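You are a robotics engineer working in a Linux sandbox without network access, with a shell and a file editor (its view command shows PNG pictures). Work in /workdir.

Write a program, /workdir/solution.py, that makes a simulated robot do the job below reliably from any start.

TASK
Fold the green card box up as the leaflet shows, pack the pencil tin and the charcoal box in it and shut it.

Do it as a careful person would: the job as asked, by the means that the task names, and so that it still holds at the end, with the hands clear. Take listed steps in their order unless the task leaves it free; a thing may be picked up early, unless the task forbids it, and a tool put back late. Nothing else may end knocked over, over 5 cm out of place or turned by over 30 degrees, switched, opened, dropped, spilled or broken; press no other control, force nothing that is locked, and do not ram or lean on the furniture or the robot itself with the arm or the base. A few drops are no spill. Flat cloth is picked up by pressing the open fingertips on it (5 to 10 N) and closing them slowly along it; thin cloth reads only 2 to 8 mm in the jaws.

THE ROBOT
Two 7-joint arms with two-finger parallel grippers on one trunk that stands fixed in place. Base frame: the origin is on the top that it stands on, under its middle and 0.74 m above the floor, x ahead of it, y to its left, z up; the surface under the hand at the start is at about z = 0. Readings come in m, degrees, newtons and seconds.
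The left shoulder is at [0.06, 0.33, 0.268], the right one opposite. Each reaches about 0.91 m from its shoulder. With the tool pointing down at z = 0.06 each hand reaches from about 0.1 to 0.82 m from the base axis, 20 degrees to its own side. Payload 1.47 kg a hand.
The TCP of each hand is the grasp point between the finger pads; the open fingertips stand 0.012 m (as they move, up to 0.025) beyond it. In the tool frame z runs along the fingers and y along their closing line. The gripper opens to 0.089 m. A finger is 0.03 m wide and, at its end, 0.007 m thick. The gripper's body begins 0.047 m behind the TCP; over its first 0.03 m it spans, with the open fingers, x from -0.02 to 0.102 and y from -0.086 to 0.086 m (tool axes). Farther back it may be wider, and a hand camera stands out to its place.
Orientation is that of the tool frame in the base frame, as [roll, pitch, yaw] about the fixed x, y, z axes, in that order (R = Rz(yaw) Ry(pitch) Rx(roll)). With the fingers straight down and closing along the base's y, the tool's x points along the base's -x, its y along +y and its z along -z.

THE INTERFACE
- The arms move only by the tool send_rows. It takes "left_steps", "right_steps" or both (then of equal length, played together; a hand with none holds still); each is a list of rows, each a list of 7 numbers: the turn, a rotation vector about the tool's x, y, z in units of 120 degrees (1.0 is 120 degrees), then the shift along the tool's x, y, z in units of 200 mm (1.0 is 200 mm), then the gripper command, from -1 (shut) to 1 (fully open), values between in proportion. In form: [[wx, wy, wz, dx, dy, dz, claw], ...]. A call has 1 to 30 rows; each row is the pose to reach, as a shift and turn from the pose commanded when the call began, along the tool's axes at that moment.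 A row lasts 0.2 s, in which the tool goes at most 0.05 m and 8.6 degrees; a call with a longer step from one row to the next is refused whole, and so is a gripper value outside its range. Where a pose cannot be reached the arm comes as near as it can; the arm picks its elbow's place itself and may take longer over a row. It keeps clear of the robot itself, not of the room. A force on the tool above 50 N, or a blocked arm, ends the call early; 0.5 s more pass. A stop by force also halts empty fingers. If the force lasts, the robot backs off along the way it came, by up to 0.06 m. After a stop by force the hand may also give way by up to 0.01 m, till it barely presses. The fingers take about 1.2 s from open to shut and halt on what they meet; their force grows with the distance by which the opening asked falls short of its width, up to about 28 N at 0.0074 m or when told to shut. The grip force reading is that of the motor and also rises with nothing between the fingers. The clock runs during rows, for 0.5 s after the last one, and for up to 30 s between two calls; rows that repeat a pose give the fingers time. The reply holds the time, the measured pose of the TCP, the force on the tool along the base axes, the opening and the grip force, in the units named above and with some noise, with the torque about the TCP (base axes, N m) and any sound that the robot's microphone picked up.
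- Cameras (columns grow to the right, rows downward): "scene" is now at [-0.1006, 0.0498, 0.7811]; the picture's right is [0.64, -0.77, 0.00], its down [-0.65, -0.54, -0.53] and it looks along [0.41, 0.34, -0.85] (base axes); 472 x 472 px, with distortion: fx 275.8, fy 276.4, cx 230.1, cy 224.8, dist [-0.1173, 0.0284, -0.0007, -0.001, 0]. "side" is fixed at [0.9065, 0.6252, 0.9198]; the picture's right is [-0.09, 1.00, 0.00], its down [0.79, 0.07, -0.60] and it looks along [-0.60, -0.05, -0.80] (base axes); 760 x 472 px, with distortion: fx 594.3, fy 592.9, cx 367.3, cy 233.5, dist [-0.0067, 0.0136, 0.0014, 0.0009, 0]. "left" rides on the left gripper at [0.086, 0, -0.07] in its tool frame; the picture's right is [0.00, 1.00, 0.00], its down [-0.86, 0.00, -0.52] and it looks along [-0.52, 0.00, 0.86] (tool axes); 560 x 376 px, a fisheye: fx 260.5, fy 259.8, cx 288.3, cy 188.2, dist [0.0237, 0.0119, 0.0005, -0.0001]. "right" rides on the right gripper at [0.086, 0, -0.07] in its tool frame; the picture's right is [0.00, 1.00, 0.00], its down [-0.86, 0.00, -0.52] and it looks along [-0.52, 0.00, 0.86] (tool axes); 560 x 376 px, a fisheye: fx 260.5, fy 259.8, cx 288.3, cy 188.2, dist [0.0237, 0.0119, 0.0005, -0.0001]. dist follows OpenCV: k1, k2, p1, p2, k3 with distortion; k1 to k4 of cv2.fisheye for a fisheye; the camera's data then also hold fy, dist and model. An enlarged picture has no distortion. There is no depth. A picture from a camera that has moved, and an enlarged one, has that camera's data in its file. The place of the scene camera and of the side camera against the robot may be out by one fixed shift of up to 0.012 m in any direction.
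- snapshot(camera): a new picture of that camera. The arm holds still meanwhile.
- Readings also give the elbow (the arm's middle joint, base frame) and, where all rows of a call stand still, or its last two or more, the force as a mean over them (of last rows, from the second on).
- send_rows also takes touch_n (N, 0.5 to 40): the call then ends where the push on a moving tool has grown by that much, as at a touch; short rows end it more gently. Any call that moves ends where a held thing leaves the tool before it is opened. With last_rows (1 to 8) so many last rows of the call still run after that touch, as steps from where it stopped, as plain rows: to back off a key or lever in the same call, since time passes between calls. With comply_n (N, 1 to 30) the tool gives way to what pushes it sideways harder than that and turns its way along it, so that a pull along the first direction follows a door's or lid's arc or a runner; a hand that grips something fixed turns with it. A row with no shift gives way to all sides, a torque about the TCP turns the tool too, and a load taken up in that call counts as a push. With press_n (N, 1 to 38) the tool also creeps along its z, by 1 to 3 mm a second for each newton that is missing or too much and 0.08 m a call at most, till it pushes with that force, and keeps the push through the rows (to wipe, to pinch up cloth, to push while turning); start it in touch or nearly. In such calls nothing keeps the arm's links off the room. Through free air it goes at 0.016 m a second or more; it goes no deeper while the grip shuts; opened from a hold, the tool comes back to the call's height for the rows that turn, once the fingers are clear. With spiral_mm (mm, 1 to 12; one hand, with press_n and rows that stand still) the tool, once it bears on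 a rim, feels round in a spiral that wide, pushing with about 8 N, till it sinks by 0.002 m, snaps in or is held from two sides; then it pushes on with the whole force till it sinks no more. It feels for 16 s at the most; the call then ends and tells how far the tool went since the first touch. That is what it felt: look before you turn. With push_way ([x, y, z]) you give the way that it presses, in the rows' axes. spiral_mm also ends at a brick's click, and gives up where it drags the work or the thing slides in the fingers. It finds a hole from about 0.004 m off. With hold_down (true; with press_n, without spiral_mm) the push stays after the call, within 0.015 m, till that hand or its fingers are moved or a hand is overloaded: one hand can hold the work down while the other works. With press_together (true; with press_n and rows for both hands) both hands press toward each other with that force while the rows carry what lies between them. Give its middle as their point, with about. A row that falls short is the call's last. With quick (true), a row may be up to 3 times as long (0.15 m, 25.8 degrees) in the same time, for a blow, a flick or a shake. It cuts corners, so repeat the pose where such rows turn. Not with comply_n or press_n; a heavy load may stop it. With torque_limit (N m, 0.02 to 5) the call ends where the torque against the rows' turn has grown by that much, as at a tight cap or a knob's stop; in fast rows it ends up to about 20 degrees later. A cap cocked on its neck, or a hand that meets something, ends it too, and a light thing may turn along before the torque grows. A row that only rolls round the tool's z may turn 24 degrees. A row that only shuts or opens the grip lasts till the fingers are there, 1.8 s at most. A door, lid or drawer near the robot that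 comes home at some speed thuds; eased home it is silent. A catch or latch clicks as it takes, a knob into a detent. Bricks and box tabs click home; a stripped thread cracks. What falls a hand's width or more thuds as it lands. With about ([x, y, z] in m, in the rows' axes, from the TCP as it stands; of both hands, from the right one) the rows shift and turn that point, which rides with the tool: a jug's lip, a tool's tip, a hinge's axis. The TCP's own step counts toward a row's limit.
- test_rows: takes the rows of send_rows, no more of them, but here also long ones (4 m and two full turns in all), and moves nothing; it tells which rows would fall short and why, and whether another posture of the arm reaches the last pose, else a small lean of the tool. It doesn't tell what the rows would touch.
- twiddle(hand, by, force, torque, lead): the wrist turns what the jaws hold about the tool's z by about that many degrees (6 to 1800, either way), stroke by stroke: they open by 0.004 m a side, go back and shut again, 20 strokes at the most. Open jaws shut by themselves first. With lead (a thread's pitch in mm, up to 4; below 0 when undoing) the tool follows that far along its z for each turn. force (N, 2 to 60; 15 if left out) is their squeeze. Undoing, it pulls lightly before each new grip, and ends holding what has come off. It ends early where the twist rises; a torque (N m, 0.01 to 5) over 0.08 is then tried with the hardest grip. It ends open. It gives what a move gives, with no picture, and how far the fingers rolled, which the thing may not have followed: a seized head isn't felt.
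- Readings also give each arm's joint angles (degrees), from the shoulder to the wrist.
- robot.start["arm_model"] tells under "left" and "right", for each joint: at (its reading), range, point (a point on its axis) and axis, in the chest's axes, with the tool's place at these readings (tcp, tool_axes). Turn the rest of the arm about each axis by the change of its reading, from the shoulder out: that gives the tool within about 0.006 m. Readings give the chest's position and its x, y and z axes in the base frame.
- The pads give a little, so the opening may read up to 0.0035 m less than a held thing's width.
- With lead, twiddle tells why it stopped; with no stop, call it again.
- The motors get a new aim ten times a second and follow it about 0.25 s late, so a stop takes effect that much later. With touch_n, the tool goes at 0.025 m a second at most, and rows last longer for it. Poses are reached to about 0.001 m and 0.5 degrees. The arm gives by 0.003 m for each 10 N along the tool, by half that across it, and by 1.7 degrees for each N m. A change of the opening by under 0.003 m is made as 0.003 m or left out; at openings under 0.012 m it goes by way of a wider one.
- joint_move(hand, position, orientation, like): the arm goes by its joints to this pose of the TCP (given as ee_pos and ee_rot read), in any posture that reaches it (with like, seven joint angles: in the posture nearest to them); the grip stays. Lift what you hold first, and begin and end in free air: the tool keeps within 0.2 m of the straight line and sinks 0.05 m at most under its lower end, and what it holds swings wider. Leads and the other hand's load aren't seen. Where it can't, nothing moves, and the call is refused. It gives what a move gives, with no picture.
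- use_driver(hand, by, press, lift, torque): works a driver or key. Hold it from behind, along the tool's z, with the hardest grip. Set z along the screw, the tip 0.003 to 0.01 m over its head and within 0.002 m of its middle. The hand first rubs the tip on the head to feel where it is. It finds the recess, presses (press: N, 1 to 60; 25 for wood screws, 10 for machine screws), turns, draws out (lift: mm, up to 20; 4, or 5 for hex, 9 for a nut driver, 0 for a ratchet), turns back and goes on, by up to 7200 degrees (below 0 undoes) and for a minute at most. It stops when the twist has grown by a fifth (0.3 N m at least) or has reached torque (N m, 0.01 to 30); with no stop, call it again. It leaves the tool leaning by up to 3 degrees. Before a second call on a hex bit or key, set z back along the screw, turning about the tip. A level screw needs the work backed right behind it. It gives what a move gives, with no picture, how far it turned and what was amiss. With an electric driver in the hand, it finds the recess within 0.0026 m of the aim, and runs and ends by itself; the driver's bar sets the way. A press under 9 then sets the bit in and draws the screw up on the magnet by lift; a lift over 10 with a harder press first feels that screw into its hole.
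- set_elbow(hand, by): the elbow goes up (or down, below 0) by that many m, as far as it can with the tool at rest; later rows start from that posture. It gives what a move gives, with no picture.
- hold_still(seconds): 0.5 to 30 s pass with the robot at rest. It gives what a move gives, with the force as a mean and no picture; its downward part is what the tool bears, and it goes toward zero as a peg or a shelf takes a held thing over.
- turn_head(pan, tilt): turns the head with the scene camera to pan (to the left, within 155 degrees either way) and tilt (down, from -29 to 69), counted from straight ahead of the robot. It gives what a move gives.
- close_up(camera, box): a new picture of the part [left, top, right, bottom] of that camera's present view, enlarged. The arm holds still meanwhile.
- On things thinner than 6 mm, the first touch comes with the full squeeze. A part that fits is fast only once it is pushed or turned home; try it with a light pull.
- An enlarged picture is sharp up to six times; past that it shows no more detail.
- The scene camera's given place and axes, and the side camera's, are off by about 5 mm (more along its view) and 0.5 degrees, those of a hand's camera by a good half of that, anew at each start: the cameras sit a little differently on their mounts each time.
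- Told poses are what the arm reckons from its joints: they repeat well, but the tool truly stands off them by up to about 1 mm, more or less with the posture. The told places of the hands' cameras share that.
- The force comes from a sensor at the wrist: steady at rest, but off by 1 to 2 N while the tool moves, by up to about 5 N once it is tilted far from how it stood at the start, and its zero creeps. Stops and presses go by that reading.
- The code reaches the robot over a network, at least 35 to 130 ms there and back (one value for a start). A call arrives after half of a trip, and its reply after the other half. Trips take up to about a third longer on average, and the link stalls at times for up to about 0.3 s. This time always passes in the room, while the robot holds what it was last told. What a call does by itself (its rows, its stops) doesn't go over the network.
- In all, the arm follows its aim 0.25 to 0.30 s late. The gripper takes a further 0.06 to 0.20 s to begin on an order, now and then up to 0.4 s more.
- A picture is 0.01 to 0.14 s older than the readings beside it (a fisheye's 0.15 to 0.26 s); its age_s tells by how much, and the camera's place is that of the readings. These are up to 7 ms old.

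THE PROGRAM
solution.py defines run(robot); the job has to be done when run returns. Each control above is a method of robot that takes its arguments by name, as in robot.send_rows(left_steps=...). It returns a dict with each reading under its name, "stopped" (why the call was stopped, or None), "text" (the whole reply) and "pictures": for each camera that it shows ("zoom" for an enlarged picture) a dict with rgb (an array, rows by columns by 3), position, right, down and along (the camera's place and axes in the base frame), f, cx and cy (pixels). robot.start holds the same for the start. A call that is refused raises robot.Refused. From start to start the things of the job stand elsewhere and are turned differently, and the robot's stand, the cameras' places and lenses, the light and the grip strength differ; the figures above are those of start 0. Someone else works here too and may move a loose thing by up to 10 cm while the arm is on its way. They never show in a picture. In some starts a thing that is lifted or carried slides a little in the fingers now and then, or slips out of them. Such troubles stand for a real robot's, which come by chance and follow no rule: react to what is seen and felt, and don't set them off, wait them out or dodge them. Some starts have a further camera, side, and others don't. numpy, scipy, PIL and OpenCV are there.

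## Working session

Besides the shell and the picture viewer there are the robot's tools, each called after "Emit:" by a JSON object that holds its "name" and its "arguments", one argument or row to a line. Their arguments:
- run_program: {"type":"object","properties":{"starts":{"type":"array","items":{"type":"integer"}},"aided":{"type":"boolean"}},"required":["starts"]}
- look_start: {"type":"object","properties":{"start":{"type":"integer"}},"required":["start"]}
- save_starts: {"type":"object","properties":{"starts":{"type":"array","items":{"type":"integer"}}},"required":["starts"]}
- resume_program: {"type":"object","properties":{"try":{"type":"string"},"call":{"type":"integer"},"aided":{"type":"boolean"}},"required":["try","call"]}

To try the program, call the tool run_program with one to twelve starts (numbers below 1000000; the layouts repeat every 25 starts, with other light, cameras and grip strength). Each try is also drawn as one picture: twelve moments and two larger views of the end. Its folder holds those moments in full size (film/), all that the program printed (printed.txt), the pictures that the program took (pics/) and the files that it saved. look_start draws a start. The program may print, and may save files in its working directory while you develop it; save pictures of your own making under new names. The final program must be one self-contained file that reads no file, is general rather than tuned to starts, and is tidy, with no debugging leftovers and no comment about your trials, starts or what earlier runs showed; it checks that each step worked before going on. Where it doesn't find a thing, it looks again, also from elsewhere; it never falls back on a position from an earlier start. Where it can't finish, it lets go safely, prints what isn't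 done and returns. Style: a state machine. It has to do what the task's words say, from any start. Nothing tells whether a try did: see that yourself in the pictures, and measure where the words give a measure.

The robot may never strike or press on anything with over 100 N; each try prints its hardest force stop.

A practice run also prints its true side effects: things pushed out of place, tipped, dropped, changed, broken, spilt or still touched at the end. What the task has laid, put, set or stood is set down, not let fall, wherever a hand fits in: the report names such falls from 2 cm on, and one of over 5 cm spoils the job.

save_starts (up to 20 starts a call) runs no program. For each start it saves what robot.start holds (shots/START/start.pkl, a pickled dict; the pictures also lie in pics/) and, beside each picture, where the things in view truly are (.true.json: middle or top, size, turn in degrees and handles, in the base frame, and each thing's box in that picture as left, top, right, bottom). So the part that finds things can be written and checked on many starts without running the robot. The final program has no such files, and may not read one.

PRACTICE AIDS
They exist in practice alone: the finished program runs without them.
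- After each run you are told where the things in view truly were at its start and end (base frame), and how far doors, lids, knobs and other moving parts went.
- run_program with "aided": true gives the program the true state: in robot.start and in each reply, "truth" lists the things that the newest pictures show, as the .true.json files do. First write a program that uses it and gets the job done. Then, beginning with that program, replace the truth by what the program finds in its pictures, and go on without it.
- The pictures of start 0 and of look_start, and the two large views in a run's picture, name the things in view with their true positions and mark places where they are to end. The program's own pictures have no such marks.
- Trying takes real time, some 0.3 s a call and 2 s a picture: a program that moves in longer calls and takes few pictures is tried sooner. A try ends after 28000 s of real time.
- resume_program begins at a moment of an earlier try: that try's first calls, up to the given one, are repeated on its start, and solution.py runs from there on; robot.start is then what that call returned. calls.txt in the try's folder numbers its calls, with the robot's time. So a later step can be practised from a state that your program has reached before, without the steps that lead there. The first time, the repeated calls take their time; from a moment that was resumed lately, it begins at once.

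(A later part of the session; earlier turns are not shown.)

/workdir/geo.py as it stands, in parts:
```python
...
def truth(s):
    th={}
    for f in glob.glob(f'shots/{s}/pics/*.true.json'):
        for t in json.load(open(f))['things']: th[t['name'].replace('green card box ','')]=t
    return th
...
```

```bash
cd /workdir && ls && cat lib.py
```

```text
__pycache__
exp_sides.py
geo.py
kin.py
lib.py
maps.py
mont.py
pics
pr.sh
runs
shots
solution.py
start0
steps.py
tab.py
import numpy as np, cv2, time
from scipy.spatial.transform import Rotation as Rot, Slerp
np.set_printoptions(precision=4,suppress=True,linewidth=200)
def Rx(d): return Rot.from_euler('x',d,degrees=True).as_matrix()
def Ry(d): return Rot.from_euler('y',d,degrees=True).as_matrix()
def Rz(d): return Rot.from_euler('z',d,degrees=True).as_matrix()
def Rax(ax,d): 
    ax=np.array(ax,float); return Rot.from_rotvec(ax/np.linalg.norm(ax)*np.radians(d)).as_matrix()
def T(R=None,p=(0,0,0)):
    M=np.eye(4)
    if R is not None: M[:3,:3]=R
    M[:3,3]=p; return M
def about(ax,d,pt):
    return T(p=pt)@T(Rax(ax,d))@T(p=-np.array(pt,float))
def down(cam_dir):
    """fingers down, the tool's x (camera side) toward heading cam_dir (deg)"""
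    return Rz(cam_dir)@Rx(180)
def project(pic,P):
    P=np.asarray(P,float); d=P-np.array(pic['position'])
    x=d@np.array(pic['right']);y=d@np.array(pic['down']);z=d@np.array(pic['along'])
    k=pic.get('dist'); fy=pic.get('fy',pic['f'])
    if pic.get('model')=='fisheye':
        r=np.hypot(x,y)+1e-12; th=np.arctan2(r,z); t2=th*th
        s=th*(1+t2*(k[0]+t2*(k[1]+t2*(k[2]+t2*k[3]))))/r
        u,v=x*s,y*s; ok=th<1.25
    else:
        ok=z>0.01; z=np.maximum(z,0.01); u,v=x/z,y/z
        if k is not None:
            r2=u*u+v*v; ok&=r2<2; s=1+r2*(k[0]+r2*(k[1]+r2*k[4]))
            u,v=u*s+2*k[2]*u*v+k[3]*(r2+2*u*u),v*s+k[2]*(r2+2*v*v)+2*k[3]*u*v
    return np.where(ok[...,None],np.stack([pic['f']*u+pic['cx'],fy*v+pic['cy']],-1),-1e4)
def ortho(pic,M,xr,yr,res,z=0.003):
    xs=np.arange(xr[0],xr[1],res); ys=np.arange(yr[1],yr[0],-res)
    X,Y=np.meshgrid(xs,ys); P=np.stack([X,Y,np.full_like(X,z)],-1)@M[:3,:3].T+M[:3,3]
    uv=project(pic,P).astype(np.float32)
    return cv2.remap(np.ascontiguousarray(pic['rgb']),uv[...,0],uv[...,1],cv2.INTER_LINEAR)
def loadpic(path):
    import json
    from PIL import Image
    p=json.load(open(path.replace('.png','.json'))); p['rgb']=np.array(Image.open(path).convert('RGB')); return p
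def save(name,rgb): cv2.imwrite(name,np.ascontiguousarray(rgb[...,::-1]))
def interp(A,B,s):
    rv=Rot.from_matrix(A[:3,:3].T@B[:3,:3]).as_rotvec()
    return T(A[:3,:3]@Rot.from_rotvec(rv*s).as_matrix(),A[:3,3]+(B[:3,3]-A[:3,3])*s)
def gap(A,B):
    return np.linalg.norm(A[:3,3]-B[:3,3]),np.degrees(Rot.from_matrix(A[:3,:3].T@B[:3,:3]).magnitude())
def claw(w): return float(np.clip(w/0.089*2-1,-1,1))
class Bot:
    def __init__(s,robot):
        s.r=robot; s.last=robot.start; s.n=0; s.th={}
        s.cmd={h:s.meas(h) for h in('left','right')}
        s.w={h:s.last[h+'_gripper_width'] for h in('left','right')}
        s.note(s.last)
    def note(s,r):
        for t in r.get('truth') or []: s.th[t['name'].replace('green card box ','')]=t
    def meas(s,h): return T(Rot.from_euler('xyz',s.last[h+'_ee_rot'],degrees=True).as_matrix(),s.last[h+'_ee_pos'])
    def call(s,name,**k):
        r=getattr(s.r,name)(**k); s.n+=1; s.note(r)
        for kk,v in r.items():
            if not kk.startswith(('left_','right_','chest','head ','stopped')) and 'joints allow' not in kk and name!='close_up' and kk not in ('stopped','text','time','truth','pictures'): print('   !!',s.n,name,kk,str(v)[:150])
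        for m in ():
            if m in r.get('text',''): i=r['text'].index(m); print('   !!',s.n,r['text'][max(0,i-40):i+60].replace('\n',' ')); break
        if 'left_ee_pos' in r: s.last=r
        return r
    def rows(s,h,poses,ws):
        C=s.cmd[h]; out=[]
        for P,w in zip(poses,ws):
            rv=Rot.from_matrix(C[:3,:3].T@P[:3,:3]).as_rotvec(degrees=True)/120
            d=C[:3,:3].T@(P[:3,3]-C[:3,3])/0.2
            out.append([float(v) for v in (*rv,*d)]+[claw(w)])
        return out
    def play(s,tracks,**k):
        """tracks: hand -> list of (pose,width), one per row"""
        n=len(next(iter(tracks.values()))); i=0; r=None
        while i<n:
            j=min(n,i+30)
            while True:
                a={h+'_steps':s.rows(h,[p for p,w in t[i:j]],[w for p,w in t[i:j]]) for h,t in tracks.items()}
                if max(np.abs(np.array(v)[:,:6]).max() for v in a.values())<=1 or j==i+1: break
                j-=1
            r=s.call('send_rows',**a,**k)
            for h,t in tracks.items():
                s.cmd[h]=t[j-1][0]; s.w[h]=t[j-1][1]
                if r['stopped'] or 'press_n' in k or 'comply_n' in k: s.cmd[h]=s.meas(h)
            if r['stopped'] and 'left the tool' in r['stopped'] and not getattr(s,'carry',0):
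                import re
                m=re.search(r'row (\d+)',r['stopped']); i+=max(0,int(m.group(1))-1) if m else j-i-1
                s.slips=getattr(s,'slips',0)+1
                if s.slips<50: continue
            if r['stopped']: return r
            i=j
        return r
    def track(s,h,way,step=0.04,turn=8):
        out=[]; A=s.cmd[h]; w0=s.w[h]
        for it in way:
            B,w=it if isinstance(it,tuple) else (it,w0)
            if B is None: B=A
            d,a=gap(A,B); n=max(1,int(np.ceil(max(d/step,a/turn,abs(w-w0)/0.015)-1e-6)))
            out+=[(interp(A,B,(i+1)/n),w0+(w-w0)*(i+1)/n) for i in range(n)]
            A=B; w0=w
        return out
    def go(s,h,*way,step=0.04,turn=8,**k):
        return s.play({h:s.track(h,way,step,turn)},**k)
    def boxpose(s):
        th=s.th; a=np.radians(th['green card box']['yaw'])
        return T(Rz(np.degrees(a)),[*th['green card box']['centre'][:2],0])
    def angles(s):
        ab=lambda n:''.join(w[0] for w in n.split()).upper()
        return ' '.join(f"{ab(n)}={t['now']:.0f}" for n,t in sorted(s.th.items()) if 'now' in t and abs(t['now'])>1.6 and (abs(t['now']-90)>4.6 or n in('lid','back wall','lid flap')))
    def rep(s,tag,h='left',B=None):
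        r=s.last; M=s.meas(h); b=s.th.get('green card box',{})
        Bi=np.linalg.inv(B) if B is not None else np.eye(4)
        print(f"{s.n} {tag} t={r['time']:.0f} p={np.round((Bi@M)[:3,3]*1000,1)} F={np.round(Bi[:3,:3]@r[h+'_ft_force'],1)} w={r[h+'_gripper_width']*1000:.1f} g={r[h+'_grip_force']} O={np.round(Bi[:3,:3]@r[('left' if h=='right' else 'right')+'_ft_force']).astype(int)} box={[int(v*1000) for v in b.get("centre",[])]},{b.get("yaw")},{b.get("tilt")} | {s.angles()}",(r['stopped'] or '')[:50])
def ext(w): return 0.0123+np.sqrt(0.055**2-(w/2-0.0089)**2)-0.042
def tip(R,p,w,side=0,off=0.0,x=0.0):
    """pose with rotation R whose fingertip point (side +-1 finger, off outward from its pad face) is at p"""
    return T(R,np.array(p,float)-R@np.array([x,side*(w/2+off),ext(w)]))
def zoom(b,B,p=(0,0,0.03),half=110,cam='side'):
    pic=b.r.start['pictures'].get(cam) if not hasattr(b,'sidepic') else b.sidepic
    q=project(pic,(B@np.array([*p,1]))[:3])
    H,W=pic['rgb'].shape[:2]
    l=int(np.clip(q[0]-half,0,W-2*half)); hh=int(half*H/W); t=int(np.clip(q[1]-hh,0,H-2*hh))
    return b.call('close_up',camera=cam,box=[l,t,l+2*half,t+2*hh])
def _chk(s,h,tol=0.006):
    d,a=gap(s.cmd[h],s.meas(h))
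    if d>tol or a>4 or (s.last['stopped'] and 'as much as' not in s.last['stopped']):
        print('NOT REACHED',h,round(d,4),round(a,1),s.last['stopped'],s.last[h+'_joint angles'],s.cmd[h][:3,3],s.meas(h)[:3,3],s.last[h+'_ft_force']); raise SystemExit
Bot.chk=_chk
def _servo(s,h,F,n=4,c=(0.0003,0.0003,0.00035),tol=1.2):
    """shift the commanded pose till the force on the tool (base axes) is F"""
    for i in range(n):
        e=np.array(s.last[h+'_ft_force'])-F
        if np.abs(e).max()<tol: break
        s.go(h,T(p=np.clip(e*c,-0.005,0.005))@s.cmd[h],None)
Bot.servo=_servo
```

```bash
cd /workdir && cat steps.py && cat solution.py && cat kin.py && cat geo.py && cat maps.py && cat pr.sh
```

```text
from lib import *
sin=lambda d:np.sin(np.radians(d)); cos=lambda d:np.cos(np.radians(d))
OTHER={'left':'right','right':'left'}
class Dev(Bot):
    holder=None; way=np.array([0.05,0.3,-0.95])
    def B(s):
        from geo import boxpose
        t=s.th['green card box']; return T(Rz(t['yaw']),[*t['centre'][:2],0])
    def F(s,h): return np.array(s.last[h+'_ft_force'])
def hold(b,h,B,x,y,head,tilt,F=26,high=0.09,k=0.35):
    R=Rz(head)@Ry(-tilt)@down(0); ex=-0.015 if tilt>0 else 0
    P=lambda z:B@tip(R,[x,y,z],0,x=ex)
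    b.go(h,(P(high),0),P(0.010)); b.chk(h)
    b.go(h,P(0.004),step=0.003)
    u=B[:3,:3]@Rz(head)@[1,0,0]; way=np.array([0,0,-1])-u*k*sin(2*tilt)
    b.way=way/np.linalg.norm(way); pw=b.cmd[h][:3,:3].T@way/np.linalg.norm(way)
    b.go(h,*[None]*10,press_n=F,hold_down=True,push_way=[float(v) for v in pw]); b.rep('hold',h,B); b.holder=h; b.held=b.meas(h)[:3,3]
    if b.last['stopped']: raise SystemExit
def unhold(b,up=0.09):
    h=b.holder; b.holder=None
    back=T(p=-b.way*0.018)@b.cmd[h]
    b.go(h,back,T(p=[0,0,up])@back,None,step=0.02); b.cmd[h]=b.meas(h)
def track(b,B):
    """B moved along with the holder"""
    d=b.meas(b.holder)[:3,3]-b.held; return T(p=[d[0],d[1],0])@B
def fold(b,h,B,Hb,L,TH,cam,w=0.06,tilt=4.5,pre=0.011,out=0.012,high=0.08,first=28,dwell=8,leave=True,goal=None,slide=0):
    """Hb: hinge frame in the box, x toward the free edge; cam=+-1 camera toward +-y of it"""
    R=Ry(tilt)@down(90*cam); sB=1 if (R@[0,1,0])[0]>0 else -1
    Hf=track(b,B)@Hb
    P=lambda u,z,v=0:(Hf@tip(R,[u,v,z],w,sB),w)
    b.go(h,P(L+out,high)); b.chk(h); b.go(h,P(L+out,0.008)); b.chk(h)
    b.go(h,P(L+out,-0.004),step=0.003,touch_n=1.5)
    z0=(np.linalg.inv(Hf)@b.cmd[h]@[0,sB*w/2,ext(w),1])[2]
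    r=L-pre
    at=lambda t:P(r*cos(t)-0.0015*sin(t),z0+(r+0.002)*sin(t),np.interp(t,[60,100],[0,slide]))
    enter=lambda:[P(L+0.002,z0),P(L-pre*0.5,z0),P(r,z0)]
    b.go(h,*enter(),*[at(t) for t in np.linspace(0,first,8)],None); b.rep(f'lift z0={z0:.4f}',h,Hf)
    b.go(h,P(L+0.008,z0+r*sin(first)),P(L+0.008,z0+0.0005),None); b.rep('set',h,Hf)
    Hf=track(b,B)@Hb
    b.go(h,*enter(),*[at(t) for t in np.linspace(0,45,9)],None); b.rep('up 45',h,Hf)
    if np.linalg.norm(b.F(h))<1.5: raise SystemExit
    Hf=track(b,B)@Hb
    b.go(h,*[at(t) for t in np.linspace(45,TH,int((TH-45)/7)+1)[1:]],None); b.rep(f'over {TH}',h,Hf)
    def ang():
        q=np.linalg.inv(track(b,B)@Hb)@b.meas(h)@[0,sB*b.last[h+'_gripper_width']/2,ext(w),1]
        return np.degrees(np.arctan2(q[2]-z0-0.0015,q[0])-np.arcsin(0.0015/np.hypot(q[0],q[2])))
    for i in range(5):
        if not goal or ang()>goal-1: break
        TH+=min(8,1.5*(goal-ang())+1); b.go(h,at(TH),None,None); b.rep(f'more {TH:.0f} est {ang():.1f}',h,Hf)
    if dwell: b.call('hold_still',seconds=float(dwell)); b.rep(f'dwelt est {ang():.1f}',h,Hf)
    if not leave: return P
    b.go(h,*[at(t) for t in np.arange(TH-15,89,-15)],at(90),P(0.012,r,slide),P(0.012,high,slide),step=0.02); b.rep('free',h,Hf)
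def ear(b,h,B,sx,sy,TH,R,r=0.042,z=0.010,high=0.075,dwell=5):
    """shut fingers sweep the ear about its upright hinge"""
    B=track(b,B)
    def P(t,o=0.0015,z=z):
        d=np.array([-sx*sin(t),sy*cos(t),0]); n=np.array([sx*cos(t),sy*sin(t),0]); m=R.T@n
        c=np.array([sx*0.0865,sy*0.0782,z])+r*d+n*o
        return (B@T(R,c-R@[0.015*np.clip(-m[0]*4,-1,1),0.012*np.clip(-m[1]*4,-1,1),ext(0)]),0)
    b.go(h,P(0,0.02,high)); b.chk(h); b.go(h,P(0,0.02)); b.chk(h)
    b.go(h,*[P(t) for t in np.linspace(0,90,8)],None); b.rep(f'ear 90',h,B)
    b.go(h,*[P(t) for t in np.linspace(90,TH,7)[1:]],*[None]*int(1+dwell*5)); b.rep(f'ear {TH}',h,B)
    b.go(h,*[P(t) for t in np.linspace(TH,70,5)[1:]],None); b.rep('back',h,B)
    b.go(h,P(70,z=high)); b.rep('free',h,B)
def nudge(b,h,B,sx,y,R,high=0.075):
    B=track(b,B); P=lambda x,z:(B@T(R,np.array([sx*(x+0.015),y,z])-R@[0,0,ext(0)]),0)
    b.go(h,P(0.11,high),P(0.11,0.035)); b.go(h,P(0.085,0.035),None,step=0.01); b.rep('nudge',h,B)
    b.go(h,P(0.11,0.035),P(0.11,high),step=0.02); b.rep('nudged',h,B)
def front(b,h,B,cam=1,w=0.04,pre=0.011,first=48):
    Hb=T(Rz(-90),[0,-0.0815,0]); L=0.1025; Hf=track(b,B)@Hb
    R0=down(90*cam); sB=1 if (R0@[0,1,0])[0]>0 else -1
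    P=lambda u,z,tilt=6.5,w=w,s=1:(Hf@tip(Ry(tilt)@R0,[u,0,z],w,sB*s),w)
    b.go(h,P(L+0.012,0.1)); b.chk(h); b.go(h,P(L+0.012,0.008)); b.chk(h)
    b.go(h,P(L+0.012,-0.004),step=0.003,touch_n=1.5)
    z0=(np.linalg.inv(Hf)@b.cmd[h]@[0,sB*w/2,ext(w),1])[2]
    r=0.05-pre; at=lambda t:P(0.0525+r*cos(t)-0.0015*sin(t),z0+(r+0.002)*sin(t))
    enter=lambda:[P(L+0.002,z0),P(L-pre*0.5,z0),P(L-pre,z0)]
    b.go(h,*enter(),*[at(t) for t in np.linspace(0,24,6)],None); b.rep(f'lift z0={z0:.4f}',h,Hf)
    b.go(h,*[at(t) for t in np.linspace(24,first,6)[1:]],None); b.rep(f'lift',h,Hf)
    b.go(h,P(L+0.008,z0+r*sin(first)),P(L+0.008,z0+0.0005),None); b.rep('set',h,Hf)
    Hf=track(b,B)@Hb; r=L-0.013
    at=lambda t:P(r*cos(t)-0.0015*sin(t),z0+(r+0.002)*sin(t))
    b.go(h,*enter(),at(0),None); b.rep('in',h,Hf)
    b.go(h,*[at(t) for t in np.linspace(0,45,12)[1:]],None); b.rep(f'up 45',h,Hf)
    if np.linalg.norm(b.F(h))<1.0: raise SystemExit
    b.go(h,P(0.03,0.07),P(0,0.071),None,step=0.01); b.rep(f'up 90',h,Hf)
    top=lambda t,r=0.021,d=0.0:P(-0.002-r*sin(t)+(0.002-d)*cos(t),0.0507+r*cos(t)+(0.002-d)*sin(t),2)
    for a in (25,50,75):
        b.go(h,*[top(t,d=0.007) for t in np.linspace(a-25,a,5)[1:]],None); b.rep(f'top',h,Hf); b.chk(h,0.012)
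    b.call('hold_still',seconds=8.0); b.rep('dwelt',h,Hf)
    b.go(h,*[top(t) for t in (60,30,0)],P(0.04,0.085),P(0.08,0.085),None); b.rep('free',h,Hf)
def pinch(b,h,B,cam=1):
    Hb=T(Rz(-90),[0,-0.0815,0]); Hf=track(b,B)@Hb
    R0=down(90*cam); sB=1 if (R0@[0,1,0])[0]>0 else -1
    A=lambda u,z,tilt,w:(Hf@tip(Ry(tilt)@R0,[u,0,z],w,-sB),w)
    def AB(u,z,uB=0.002,zB=0.025): return A(u,z,np.degrees(np.arctan2(z-zB,uB-u)),np.hypot(z-zB,uB-u))
    b.go(h,A(0.055,0.085,38,0.054),None); b.chk(h)
    b.go(h,*[A(u,z,38,0.054) for u,z in ((0.02,0.084),(-0.005,0.082),(-0.027,0.074),(-0.042,0.06))],None,step=0.008); b.rep('A',h,Hf)
    r=0.041
    way=[AB(-0.0066-r*cos(be)-0.0005*sin(be),0.0515-r*sin(be)+0.0005*cos(be),zB=np.interp(be,[10,68],[0.025,0.0135])) for be in (10,25,40,55)]
    b.go(h,*way,None,step=0.004,turn=4); b.rep(f'be',h,Hf); b.chk(h,0.012)
    b.go(h,A(-0.022,0.012,0,0.028),A(-0.0235,0.0048,0,0.028),None,step=0.004); b.rep('low',h,Hf)
    b.go(h,A(-0.006,0.0075,0,0),None,None,None); b.rep('pinch',h,Hf); print(b.last['text'][-150:])
    for i in range(4):
        if b.last[h+'_gripper_width']<0.0115: break
        P0=A(-0.0033,0.009,0,0)[0]; c=(P0@[0,0,ext(0),1])[:3]
        b.go(h,*[about(Hf[:3,0],a,c)@P0 for a in (4,-4,4,-4,0)],None,turn=4); b.rep('rock',h,Hf); print(b.last['text'][-150:])
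    b.go(h,A(-0.0033,0.005,0,0),None,None); b.rep('down',h,Hf)
    b.go(h,A(-0.018,0.007,0,0.032),None); b.rep('open',h,Hf); b.go(h,A(-0.018,0.1,0,0.032),None); b.rep('free',h,Hf); zoom(b,B,half=130)
def seat(b,h,B,cam=1,F=18):
    Hf=track(b,B)@T(Rz(-90),[0,-0.0815,0]); R=down(90*cam)
    P=lambda z:(Hf@tip(R,[-0.008,0,z],0),0)
    b.go(h,P(0.075),P(0.058)); b.go(h,P(0.050),step=0.003,touch_n=2); b.rep('touch',h,Hf)
    b.go(h,*[None]*30,press_n=F); b.rep('seat',h,Hf); print([k for k in b.last if 'left' not in k and 'right' not in k],b.last['text'][:100])
    b.go(h,T(p=[0,0,0.04])@b.cmd[h],None); b.cmd[h]=b.meas(h); b.rep('seated',h,Hf)
def fold2(b,h,B,Hb,L,cam,goal,w=0.04,tilt2=None,tilt=4.5,pre=0.011,out=0.012,high=0.08,dwell=8,slide=0):
    R=Ry(tilt)@down(90*cam); sB=1 if (R@[0,1,0])[0]>0 else -1
    Hf=track(b,B)@Hb
    P=lambda u,z,v=0:(Hf@tip(R,[u,v,z],w,sB),w)
    now=lambda:np.linalg.inv(track(b,B)@Hb)@b.meas(h)@[0,sB*b.last[h+'_gripper_width']/2,ext(w),1]
    H=lambda:b.F(h)@Hf[:3,0]
    b.go(h,P(L+out,high)); b.chk(h); b.go(h,P(L+out,0.008)); b.chk(h)
    b.go(h,P(L+out,-0.004),step=0.003,touch_n=1.5)
    z0=(np.linalg.inv(Hf)@b.cmd[h]@[0,sB*w/2,ext(w),1])[2]
    at=lambda t:P(L*cos(t)-0.0015*sin(t)-pre,z0+(L+0.003)*sin(t))
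    for top in (30,39,39,39):
        Hf=track(b,B)@Hb
        b.go(h,P(L+0.002,z0),P(L-pre*0.5,z0),at(0),*[at(t) for t in np.linspace(0,top,9)],None,None); b.rep(f'lift {top} z0={z0:.4f}',h,Hf)
        if top>35 and 2<H()<9: break
        b.go(h,P(L+0.008,z0+L*sin(top)),P(L+0.008,z0+0.0005),None); b.rep('set',h,Hf)
    else: raise SystemExit
    Hf=track(b,B)@Hb; r=(L+0.003)*sin(39)+0.001
    if tilt2: R=Ry(tilt2)@down(90*cam)
    b.go(h,P(0.002,z0+r),None,step=0.005,turn=3); b.rep('upright',h,Hf)
    at=lambda t:P(r*cos(t)+0.0015*sin(t),z0+0.0015+r*sin(t)-0.0015*cos(t),np.interp(t,[90,115],[0,slide]))
    TH=goal
    b.go(h,*[at(t) for t in np.linspace(90,TH,9)[1:]],None,step=0.02); b.rep(f'over {TH}',h,Hf)
    def ang():
        q=now(); return np.degrees(np.arctan2(q[2]-z0-0.0015,q[0])+np.arcsin(0.0015/np.hypot(q[0],q[2])))
    for i in range(5):
        if ang()>goal-1: break
        TH+=min(8,1.2*(goal-ang())); b.go(h,at(TH),None,None); b.rep(f'more {TH:.0f} est {ang():.1f}',h,Hf)
    b.call('hold_still',seconds=float(dwell)); b.rep(f'dwelt est {ang():.1f}',h,Hf)
    b.go(h,*[at(t) for t in np.arange(TH-15,114,-15)],P(0.0,r,slide),P(0.012,r,slide),P(0.012,high,slide),step=0.02); b.rep('free',h,Hf)
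def raise_back(b,B,F='left',K='right',cam=180):
    G=lambda z,w:(B@tip(down(cam),[0,-0.0782,z],0),w)
    R=Rz(-90)@Ry(-50)@down(90); h=K
    P=lambda y,z:(B@tip(R,[0,y,z],0),0)
    b.go(F,G(0.115,0),step=0.02)
    b.go(h,P(0.35,0.1),P(0.35,0.015)); b.chk(h); b.go(h,P(0.268,0.015),None); b.rep('under',h,B)
    b.go(F,G(0.03,0),None,step=0.015); b.rep('lowered',F,B)
    for pts in (((0.268,0.03),(0.262,0.055),(0.245,0.085)),((0.22,0.11),(0.19,0.13),(0.165,0.135)),((0.16,0.1),(0.145,0.06),(0.135,0.03)),((0.115,0.033),(0.10,0.038)),((0.085,0.04),)):
        b.go(h,*[P(*p) for p in pts],None,step=0.012); b.rep(f'back {pts[-1]}',h,B)
    b.call('hold_still',seconds=8.0); b.rep('dwelt',h,B)
    b.go(h,P(0.13,0.04),P(0.18,0.06),P(0.21,0.08),None,step=0.02); b.rep('released',h,B)
def shut(b,B,F='left',K='right',cam=180):
    def jaws(U,V):
        """upper fingertip (pad corner) at U, front one at V; (y,z) in the box"""
        v=np.array(U)-V; w=np.hypot(*v); R=Rx(np.degrees(np.arctan2(v[1],v[0])))@down(cam)
        return (B@tip(R,[0,*U],w,1 if R[1,1]>0 else -1),w)
    stop=lambda y,z:jaws((y+0.007,z+0.007),(y,z))
    b.go(F,stop(-0.12,0.09),stop(-0.12,0.035),stop(-0.091,0.035)); b.chk(F); b.rep('backstop',F,B)
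    R=Rz(-90)@Ry(-50)@down(90); P=lambda y,z:(B@tip(R,[0,y,z],0),0)
    def lid(lam,d,n=0.0015): return np.array([0.0815-d*sin(lam)+n*cos(lam),0.0509+d*cos(lam)+n*sin(lam)])
    b.go(K,P(0.18,0.06),P(0.13,0.04),P(0.105,0.04),P(0.088,0.042),None,step=0.015); b.rep('back',K,B)
    b.go(K,P(*lid(10,0.03,0.008)),P(*lid(20,0.06,0.008)),*[P(*lid(a,0.065,0.006)) for a in range(26,70,6)],None,step=0.015); b.rep('lid',K,B)
    def hold(lam,dirn,r):
        Hn=lid(lam,0.1528,0); return jaws(lid(lam,0.135),Hn+r*np.array([cos(dirn),sin(dirn)])+0.0015*np.array([sin(dirn),-cos(dirn)]))
    A=hold(66,205,0.030); up=lambda Pw,y,z:(T(p=B[:3,:3]@[0,y,z])@Pw[0],Pw[1])
    b.go(F,stop(-0.125,0.04),stop(-0.125,0.13),up(A,-0.02,0.045),up(A,0,0.035)); b.go(F,A,None,step=0.01); b.rep('on lid',F,B)
    b.go(K,P(0.05,0.105),P(0.105,0.075),P(0.105,0.04),step=0.02); b.rep('off',K,B); b.go(K,P(0.084,0.04),None,step=0.006); b.rep('behind',K,B)
    B=B@T(p=[0,-0.004,0])
    b.go(F,*[hold(66,a,r) for a,r in zip(np.linspace(205,266,9),np.linspace(0.030,0.022,9))],None,step=0.008); b.rep('flap in',F,B); zoom(b,B,p=(0,0,0.03),half=110)
    b.go(F,*[hold(a,266,0.022) for a in (69,72,75,78)],None,step=0.006); b.rep('tucked',F,B)
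    U=lid(78,0.135)
    b.go(F,*[jaws(U,U-0.03*np.array([cos(a),sin(a)])) for a in (30,15,0,-8)],None); b.rep('let go',F,B); zoom(b,B,p=(0,0,0.03),half=110)
    for lam in (84,90,91.5):
        U=lid(lam,0.135); b.go(F,jaws(U,U-0.012*np.array([1,0])),None,step=0.005); b.rep('pressed',F,B)
    b.call('hold_still',seconds=8.0); b.rep('dwelt',F,B)
    b.go(K,T(p=B[:3,:3]@[0,0.05,0.05])@b.cmd[K],None,step=0.01); b.rep('back free',K,B)
    b.go(F,T(p=[0,0,0.08])@b.cmd[F],None,step=0.01); b.rep('free',F,B)
    for i in range(3): b.call('hold_still',seconds=5.0); b.rep('after',F,B)
    zoom(b,B,p=(0,0,0.03),half=110)
import sys; sys.path.insert(0,'/workdir')
from steps import *
def run(robot):
    b=Dev(robot); h='left'; b.sidepic=loadpic('/workdir/shots/10/pics/000_side.png')
    shut(b,b.B())
from lib import *
class Arm:
    def __init__(s,start,h):
        m=start['arm_model'][h]; c=np.array(start['chest position']); A=np.array(start['chest axes']).T
        s.q0=np.array(m['at']); s.lim=np.array(m['range'])
        s.pt=np.array(m['point'])@A.T+c; s.ax=np.array(m['axis'])@A.T; s.ax/=np.linalg.norm(s.ax,axis=1)[:,None]
        u,_,v=np.linalg.svd(A@np.array(m['tool_axes']).T); s.M=T(u@v,A@m['tcp']+c)
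        s.K=np.array([[[0,-a[2],a[1]],[a[2],0,-a[0]],[-a[1],a[0],0]] for a in s.ax]); s.K2=s.K@s.K
    def fk(s,q):
        d=np.radians(q-s.q0); Rs=np.eye(3)+np.sin(d)[:,None,None]*s.K+(1-np.cos(d))[:,None,None]*s.K2
        R=np.eye(3); p=np.zeros(3); P=[];Ax=[]
        for i in range(7):
            P.append(R@s.pt[i]+p); Ax.append(R@s.ax[i]); R=R@Rs[i]; p=P[-1]-R@s.pt[i]
        return T(R,p)@s.M,np.array(P),np.array(Ax)
    def ik(s,G,q,n=60):
        q=np.array(q,float)
        for i in range(n):
            M,P,Ax=s.fk(q); e=np.r_[G[:3,3]-M[:3,3],0.3*Rot.from_matrix(G[:3,:3]@M[:3,:3].T).as_rotvec()]
            err=np.linalg.norm(e)
            if err<3e-4: break
            J=np.vstack([np.cross(Ax,M[:3,3]-P).T,0.3*Ax.T])
            dq=J.T@np.linalg.solve(J@J.T+4e-4*np.eye(6),e*min(1,0.08/err))
            q=np.clip(q+np.degrees(dq),s.lim[:,0]+2,s.lim[:,1]-2)
        return q,err
if __name__=='__main__':
    import pickle
    st=pickle.load(open('shots/10/start.pkl','rb')); a=Arm(st,'right')
    print(a.fk(a.q0)[0])
    for tilt in (0,15,30,40,45,50,55,60,70):
        q=a.q0.copy(); out=None
        for d in np.arange(0.5,0.95,0.005):
            R=Rz(68)@Ry(-tilt)@down(0); G=tip(R,[0.06+d*np.cos(np.radians(68)),-0.33+d*np.sin(np.radians(68)),0.003],0)
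            q,e=a.ik(G,q,200)
            if e>1e-3: break
            out=(d,np.round(q),np.round(a.fk(q)[1][[3,5],2],3))
        print(tilt,out)
import json,glob,pickle,numpy as np
def truth(s):
    th={}
    for f in glob.glob(f'shots/{s}/pics/*.true.json'):
        for t in json.load(open(f))['things']: th[t['name'].replace('green card box ','')]=t
    return th
def boxpose(th):
    a=np.radians(th['green card box']['yaw'])
    # refine yaw from pivots
    ps=[('right side','left side',0),('right front ear','left front ear',0),('right back ear','left back ear',0),('back wall','inner wall',np.pi/2)]
    v=0
    for p,q,o in ps:
        if p in th and q in th:
            for k in ('pivot','centre'):
                d=np.array(th[p][k][:2])-th[q][k][:2]
                v=v+complex(*d)*np.exp(-1j*o)
    if v!=0: a=np.angle(v)
    return np.array(th['green card box']['centre'][:2]),a
if __name__=='__main__':
    acc={}
    for s in sorted(int(p.split('/')[1]) for p in glob.glob('shots/*/start.pkl')):
        th=truth(s); c,a=boxpose(th)
        R=np.array([[np.cos(a),np.sin(a)],[-np.sin(a),np.cos(a)]])
        for n,t in th.items():
            if 'moves' in t or n=='inside':
                for k in ('centre','pivot','top'):
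                    if k in t: acc.setdefault((n,k),[]).append(R@(np.array(t[k][:2])-c))
                if 'handles' in t: acc.setdefault((n,'handle'),[]).append(R@(np.array(t['handles'][0][:2])-c))
                if 'axis' in t: acc.setdefault((n,'axis'),[]).append(R@(np.array(t['axis'][:2]))/1000)
    for k in sorted(acc): print(k,len(acc[k]),np.round(np.mean(acc[k],0)*1000,1),np.round(np.std(acc[k],0)*1000,1))
import pickle,json,sys
from lib import *
from geo import truth
half=[(0,-184),(31,-184),(31,-187),(64,-187),(64,-184),(80.5,-184),(83,-137),(88,-131),(88,-81),(90.5,-81),(90.5,-137),(123.5,-137),(134,-118),(136,-78),(136,78),(134,117.5),(123.5,135),(90.5,135),(86,131),(83,136),(105,146),(118,162),(123.5,180),(123.5,260),(110,275),(83,277),(77,284),(65,324),(0,324)]
OUT=np.array(half+[(-x,y) for x,y in half[::-1]])/1000
def draw(s):
    st=pickle.load(open(f'shots/{s}/start.pkl','rb')); th=truth(s)
    res=0.004; xr=(-0.35,0.95); yr=(-0.7,1.0)
    im=ortho(st['pictures']['side'],np.eye(4),xr,yr,res,0); im2=ortho(st['pictures']['scene'],np.eye(4),xr,yr,res,0)
    m=im.sum(-1)==0; im[m]=im2[m]; im=im.copy()
    px=lambda P:np.int32(np.stack([(P[:,0]-xr[0])/res,(yr[1]-P[:,1])/res],1))
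    for n,t in th.items():
        R=Rz(t.get('yaw',0))[:2,:2]; c=np.array(t.get('centre',[0,0])[:2])
        if n=='green card box': cv2.polylines(im,[px(OUT@R.T+c)],True,(0,255,0),1)
        elif any(k in n for k in('tin','charcoal','leaflet')):
            a,b_=t['size'][:2]; cv2.polylines(im,[px(np.array([[a,b_],[a,-b_],[-a,-b_],[-a,b_]])/2@R.T+c)],True,(255,255,0) if 'leaf' in n else (0,200,255),1)
    for c,r in(((0.06,0.33),0.063),((0.06,-0.33),0.063),((-0.02,0),0.05),((0.06,0.33),0.71),((0.06,-0.33),0.71)):
        cv2.circle(im,tuple(int(v) for v in px(np.array([c]))[0]),int(r/res),(255,0,255),1)
    cv2.putText(im,str(s),(5,20),0,0.7,(255,255,255),2)
    return im
if __name__=='__main__':
    ims=[draw(int(s)) for s in sys.argv[1:]]
    save('/tmp/a.png',np.vstack([np.hstack(ims[i:i+4]) for i in range(0,len(ims),4)]))
#!/bin/bash
d=$(ls -d /workdir/runs/${2}* | tail -1)
grep -v 'stopped in row' $d/printed.txt | sed 's/FW=89 IW=9. //; s/LFE=90 //; s/RFE=90 //; s/[LR]S=89 //g; s/WT=87//' | grep -E "${1:-.}" | cut -c1-190
```

```bash
cd /workdir && ls runs | tail -8 && ls runs/053_start10 runs/053_start10/pics | head -40 && ls runs/055_start10/pics && python3 -c "
from geo import truth
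import json
th=truth(10)
for k,v in th.items(): print(k, {a:b for a,b in v.items() if a not in ('name','box')})
"
```

```text
048_start10
049_start10
050_start10
051_start10
052_start10
053_start10
054_start10
055_start10
runs/053_start10:
calls.txt
film
film.png
pics
printed.txt
solution.py

runs/053_start10/pics:
232_zoom.json
232_zoom.png
235_zoom.json
235_zoom.png
246_zoom.json
246_zoom.png
236_zoom.json
236_zoom.png
239_zoom.json
239_zoom.png
250_zoom.json
250_zoom.png
green card box {'centre': [0.368, 0.472, 0.002], 'size': [0.173, 0.163, 0.003], 'yaw': 168.0, 'tilt': 0, 'foot_top_z': [0.0, 0.003]}
pencil tin {'centre': [0.614, 0.692, 0.009], 'size': [0.128, 0.044, 0.017], 'yaw': -17.0, 'tilt': 0, 'foot_top_z': [0.0, 0.017]}
inside {'top': [0.368, 0.47, 0.003], 'size': [0.146, 0.126], 'yaw': 168.0}
charcoal box {'centre': [0.121, 0.204, 0.009], 'size': [0.115, 0.038, 0.018], 'yaw': -1.0, 'tilt': 0, 'foot_top_z': [0.0, 0.018]}
lid flap {'centre': [0.303, 0.175, 0.002], 'handles': [[0.3, 0.162, 0.002]], 'moves': 'turns', 'axis': [-0.98, 0.21, 0.0], 'pivot': [0.307, 0.195, 0.002], 'now': 0.0, 'shut_open': [90.0, 0.0]}
left lid wing {'centre': [0.422, 0.244, 0.002], 'handles': [[0.433, 0.23, 0.002]], 'moves': 'turns', 'axis': [-0.21, -0.98, 0.0], 'pivot': [0.404, 0.252, 0.002], 'now': 0.0, 'shut_open': [90.0, 0.0]}
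front wall {'centre': [0.391, 0.575, 0.002], 'moves': 'turns', 'axis': [0.98, -0.21, 0.0], 'pivot': [0.385, 0.551, 0.002], 'now': -0.0, 'shut_open': [90.0, 0.0]}
wall top {'centre': [0.397, 0.603, 0.002], 'moves': 'turns', 'axis': [0.98, -0.21, 0.0], 'pivot': [0.396, 0.599, 0.002], 'now': -0.0, 'shut_open': [90.0, 0.0]}
right front ear {'centre': [0.282, 0.6, 0.002], 'handles': [[0.291, 0.622, 0.002]], 'moves': 'turns', 'axis': [0.98, -0.21, 0.0], 'pivot': [0.275, 0.572, 0.002], 'now': -0.0, 'shut_open': [90.0, 0.0]}
right side {'centre': [0.259, 0.495, 0.002], 'moves': 'turns', 'axis': [0.21, 0.98, 0.0], 'pivot': [0.283, 0.49, 0.002], 'now': 0.0, 'shut_open': [90.0, 0.0]}
inner wall {'centre': [0.402, 0.629, 0.002], 'handles': [[0.406, 0.645, 0.002]], 'moves': 'turns', 'axis': [0.98, -0.21, 0.0], 'pivot': [0.397, 0.606, 0.002], 'now': 0.0, 'shut_open': [90.0, 0.0]}
left front ear {'centre': [0.499, 0.553, 0.002], 'handles': [[0.494, 0.577, 0.002]], 'moves': 'turns', 'axis': [0.98, -0.21, 0.0], 'pivot': [0.494, 0.524, 0.002], 'now': -0.0, 'shut_open': [90.0, 0.0]}
left side {'centre': [0.477, 0.448, 0.002], 'moves': 'turns', 'axis': [-0.21, -0.98, 0.0], 'pivot': [0.452, 0.453, 0.002], 'now': 0.0, 'shut_open': [90.0, 0.0]}
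lid {'centre': [0.324, 0.269, 0.002], 'moves': 'turns', 'axis': [-0.98, 0.21, 0.0], 'pivot': [0.34, 0.344, 0.002], 'now': 0.0, 'shut_open': [90.0, 0.0]}
back wall {'centre': [0.345, 0.368, 0.002], 'moves': 'turns', 'axis': [-0.98, 0.21, 0.0], 'pivot': [0.35, 0.392, 0.002], 'now': -0.0, 'shut_open': [90.0, 0.0]}
leaflet {'centre': [0.694, 0.276, 0.133], 'size': [0.42, 0.193, 0.265], 'yaw': -121.0, 'tilt': 0, 'foot_top_z': [0.0, 0.265]}
```

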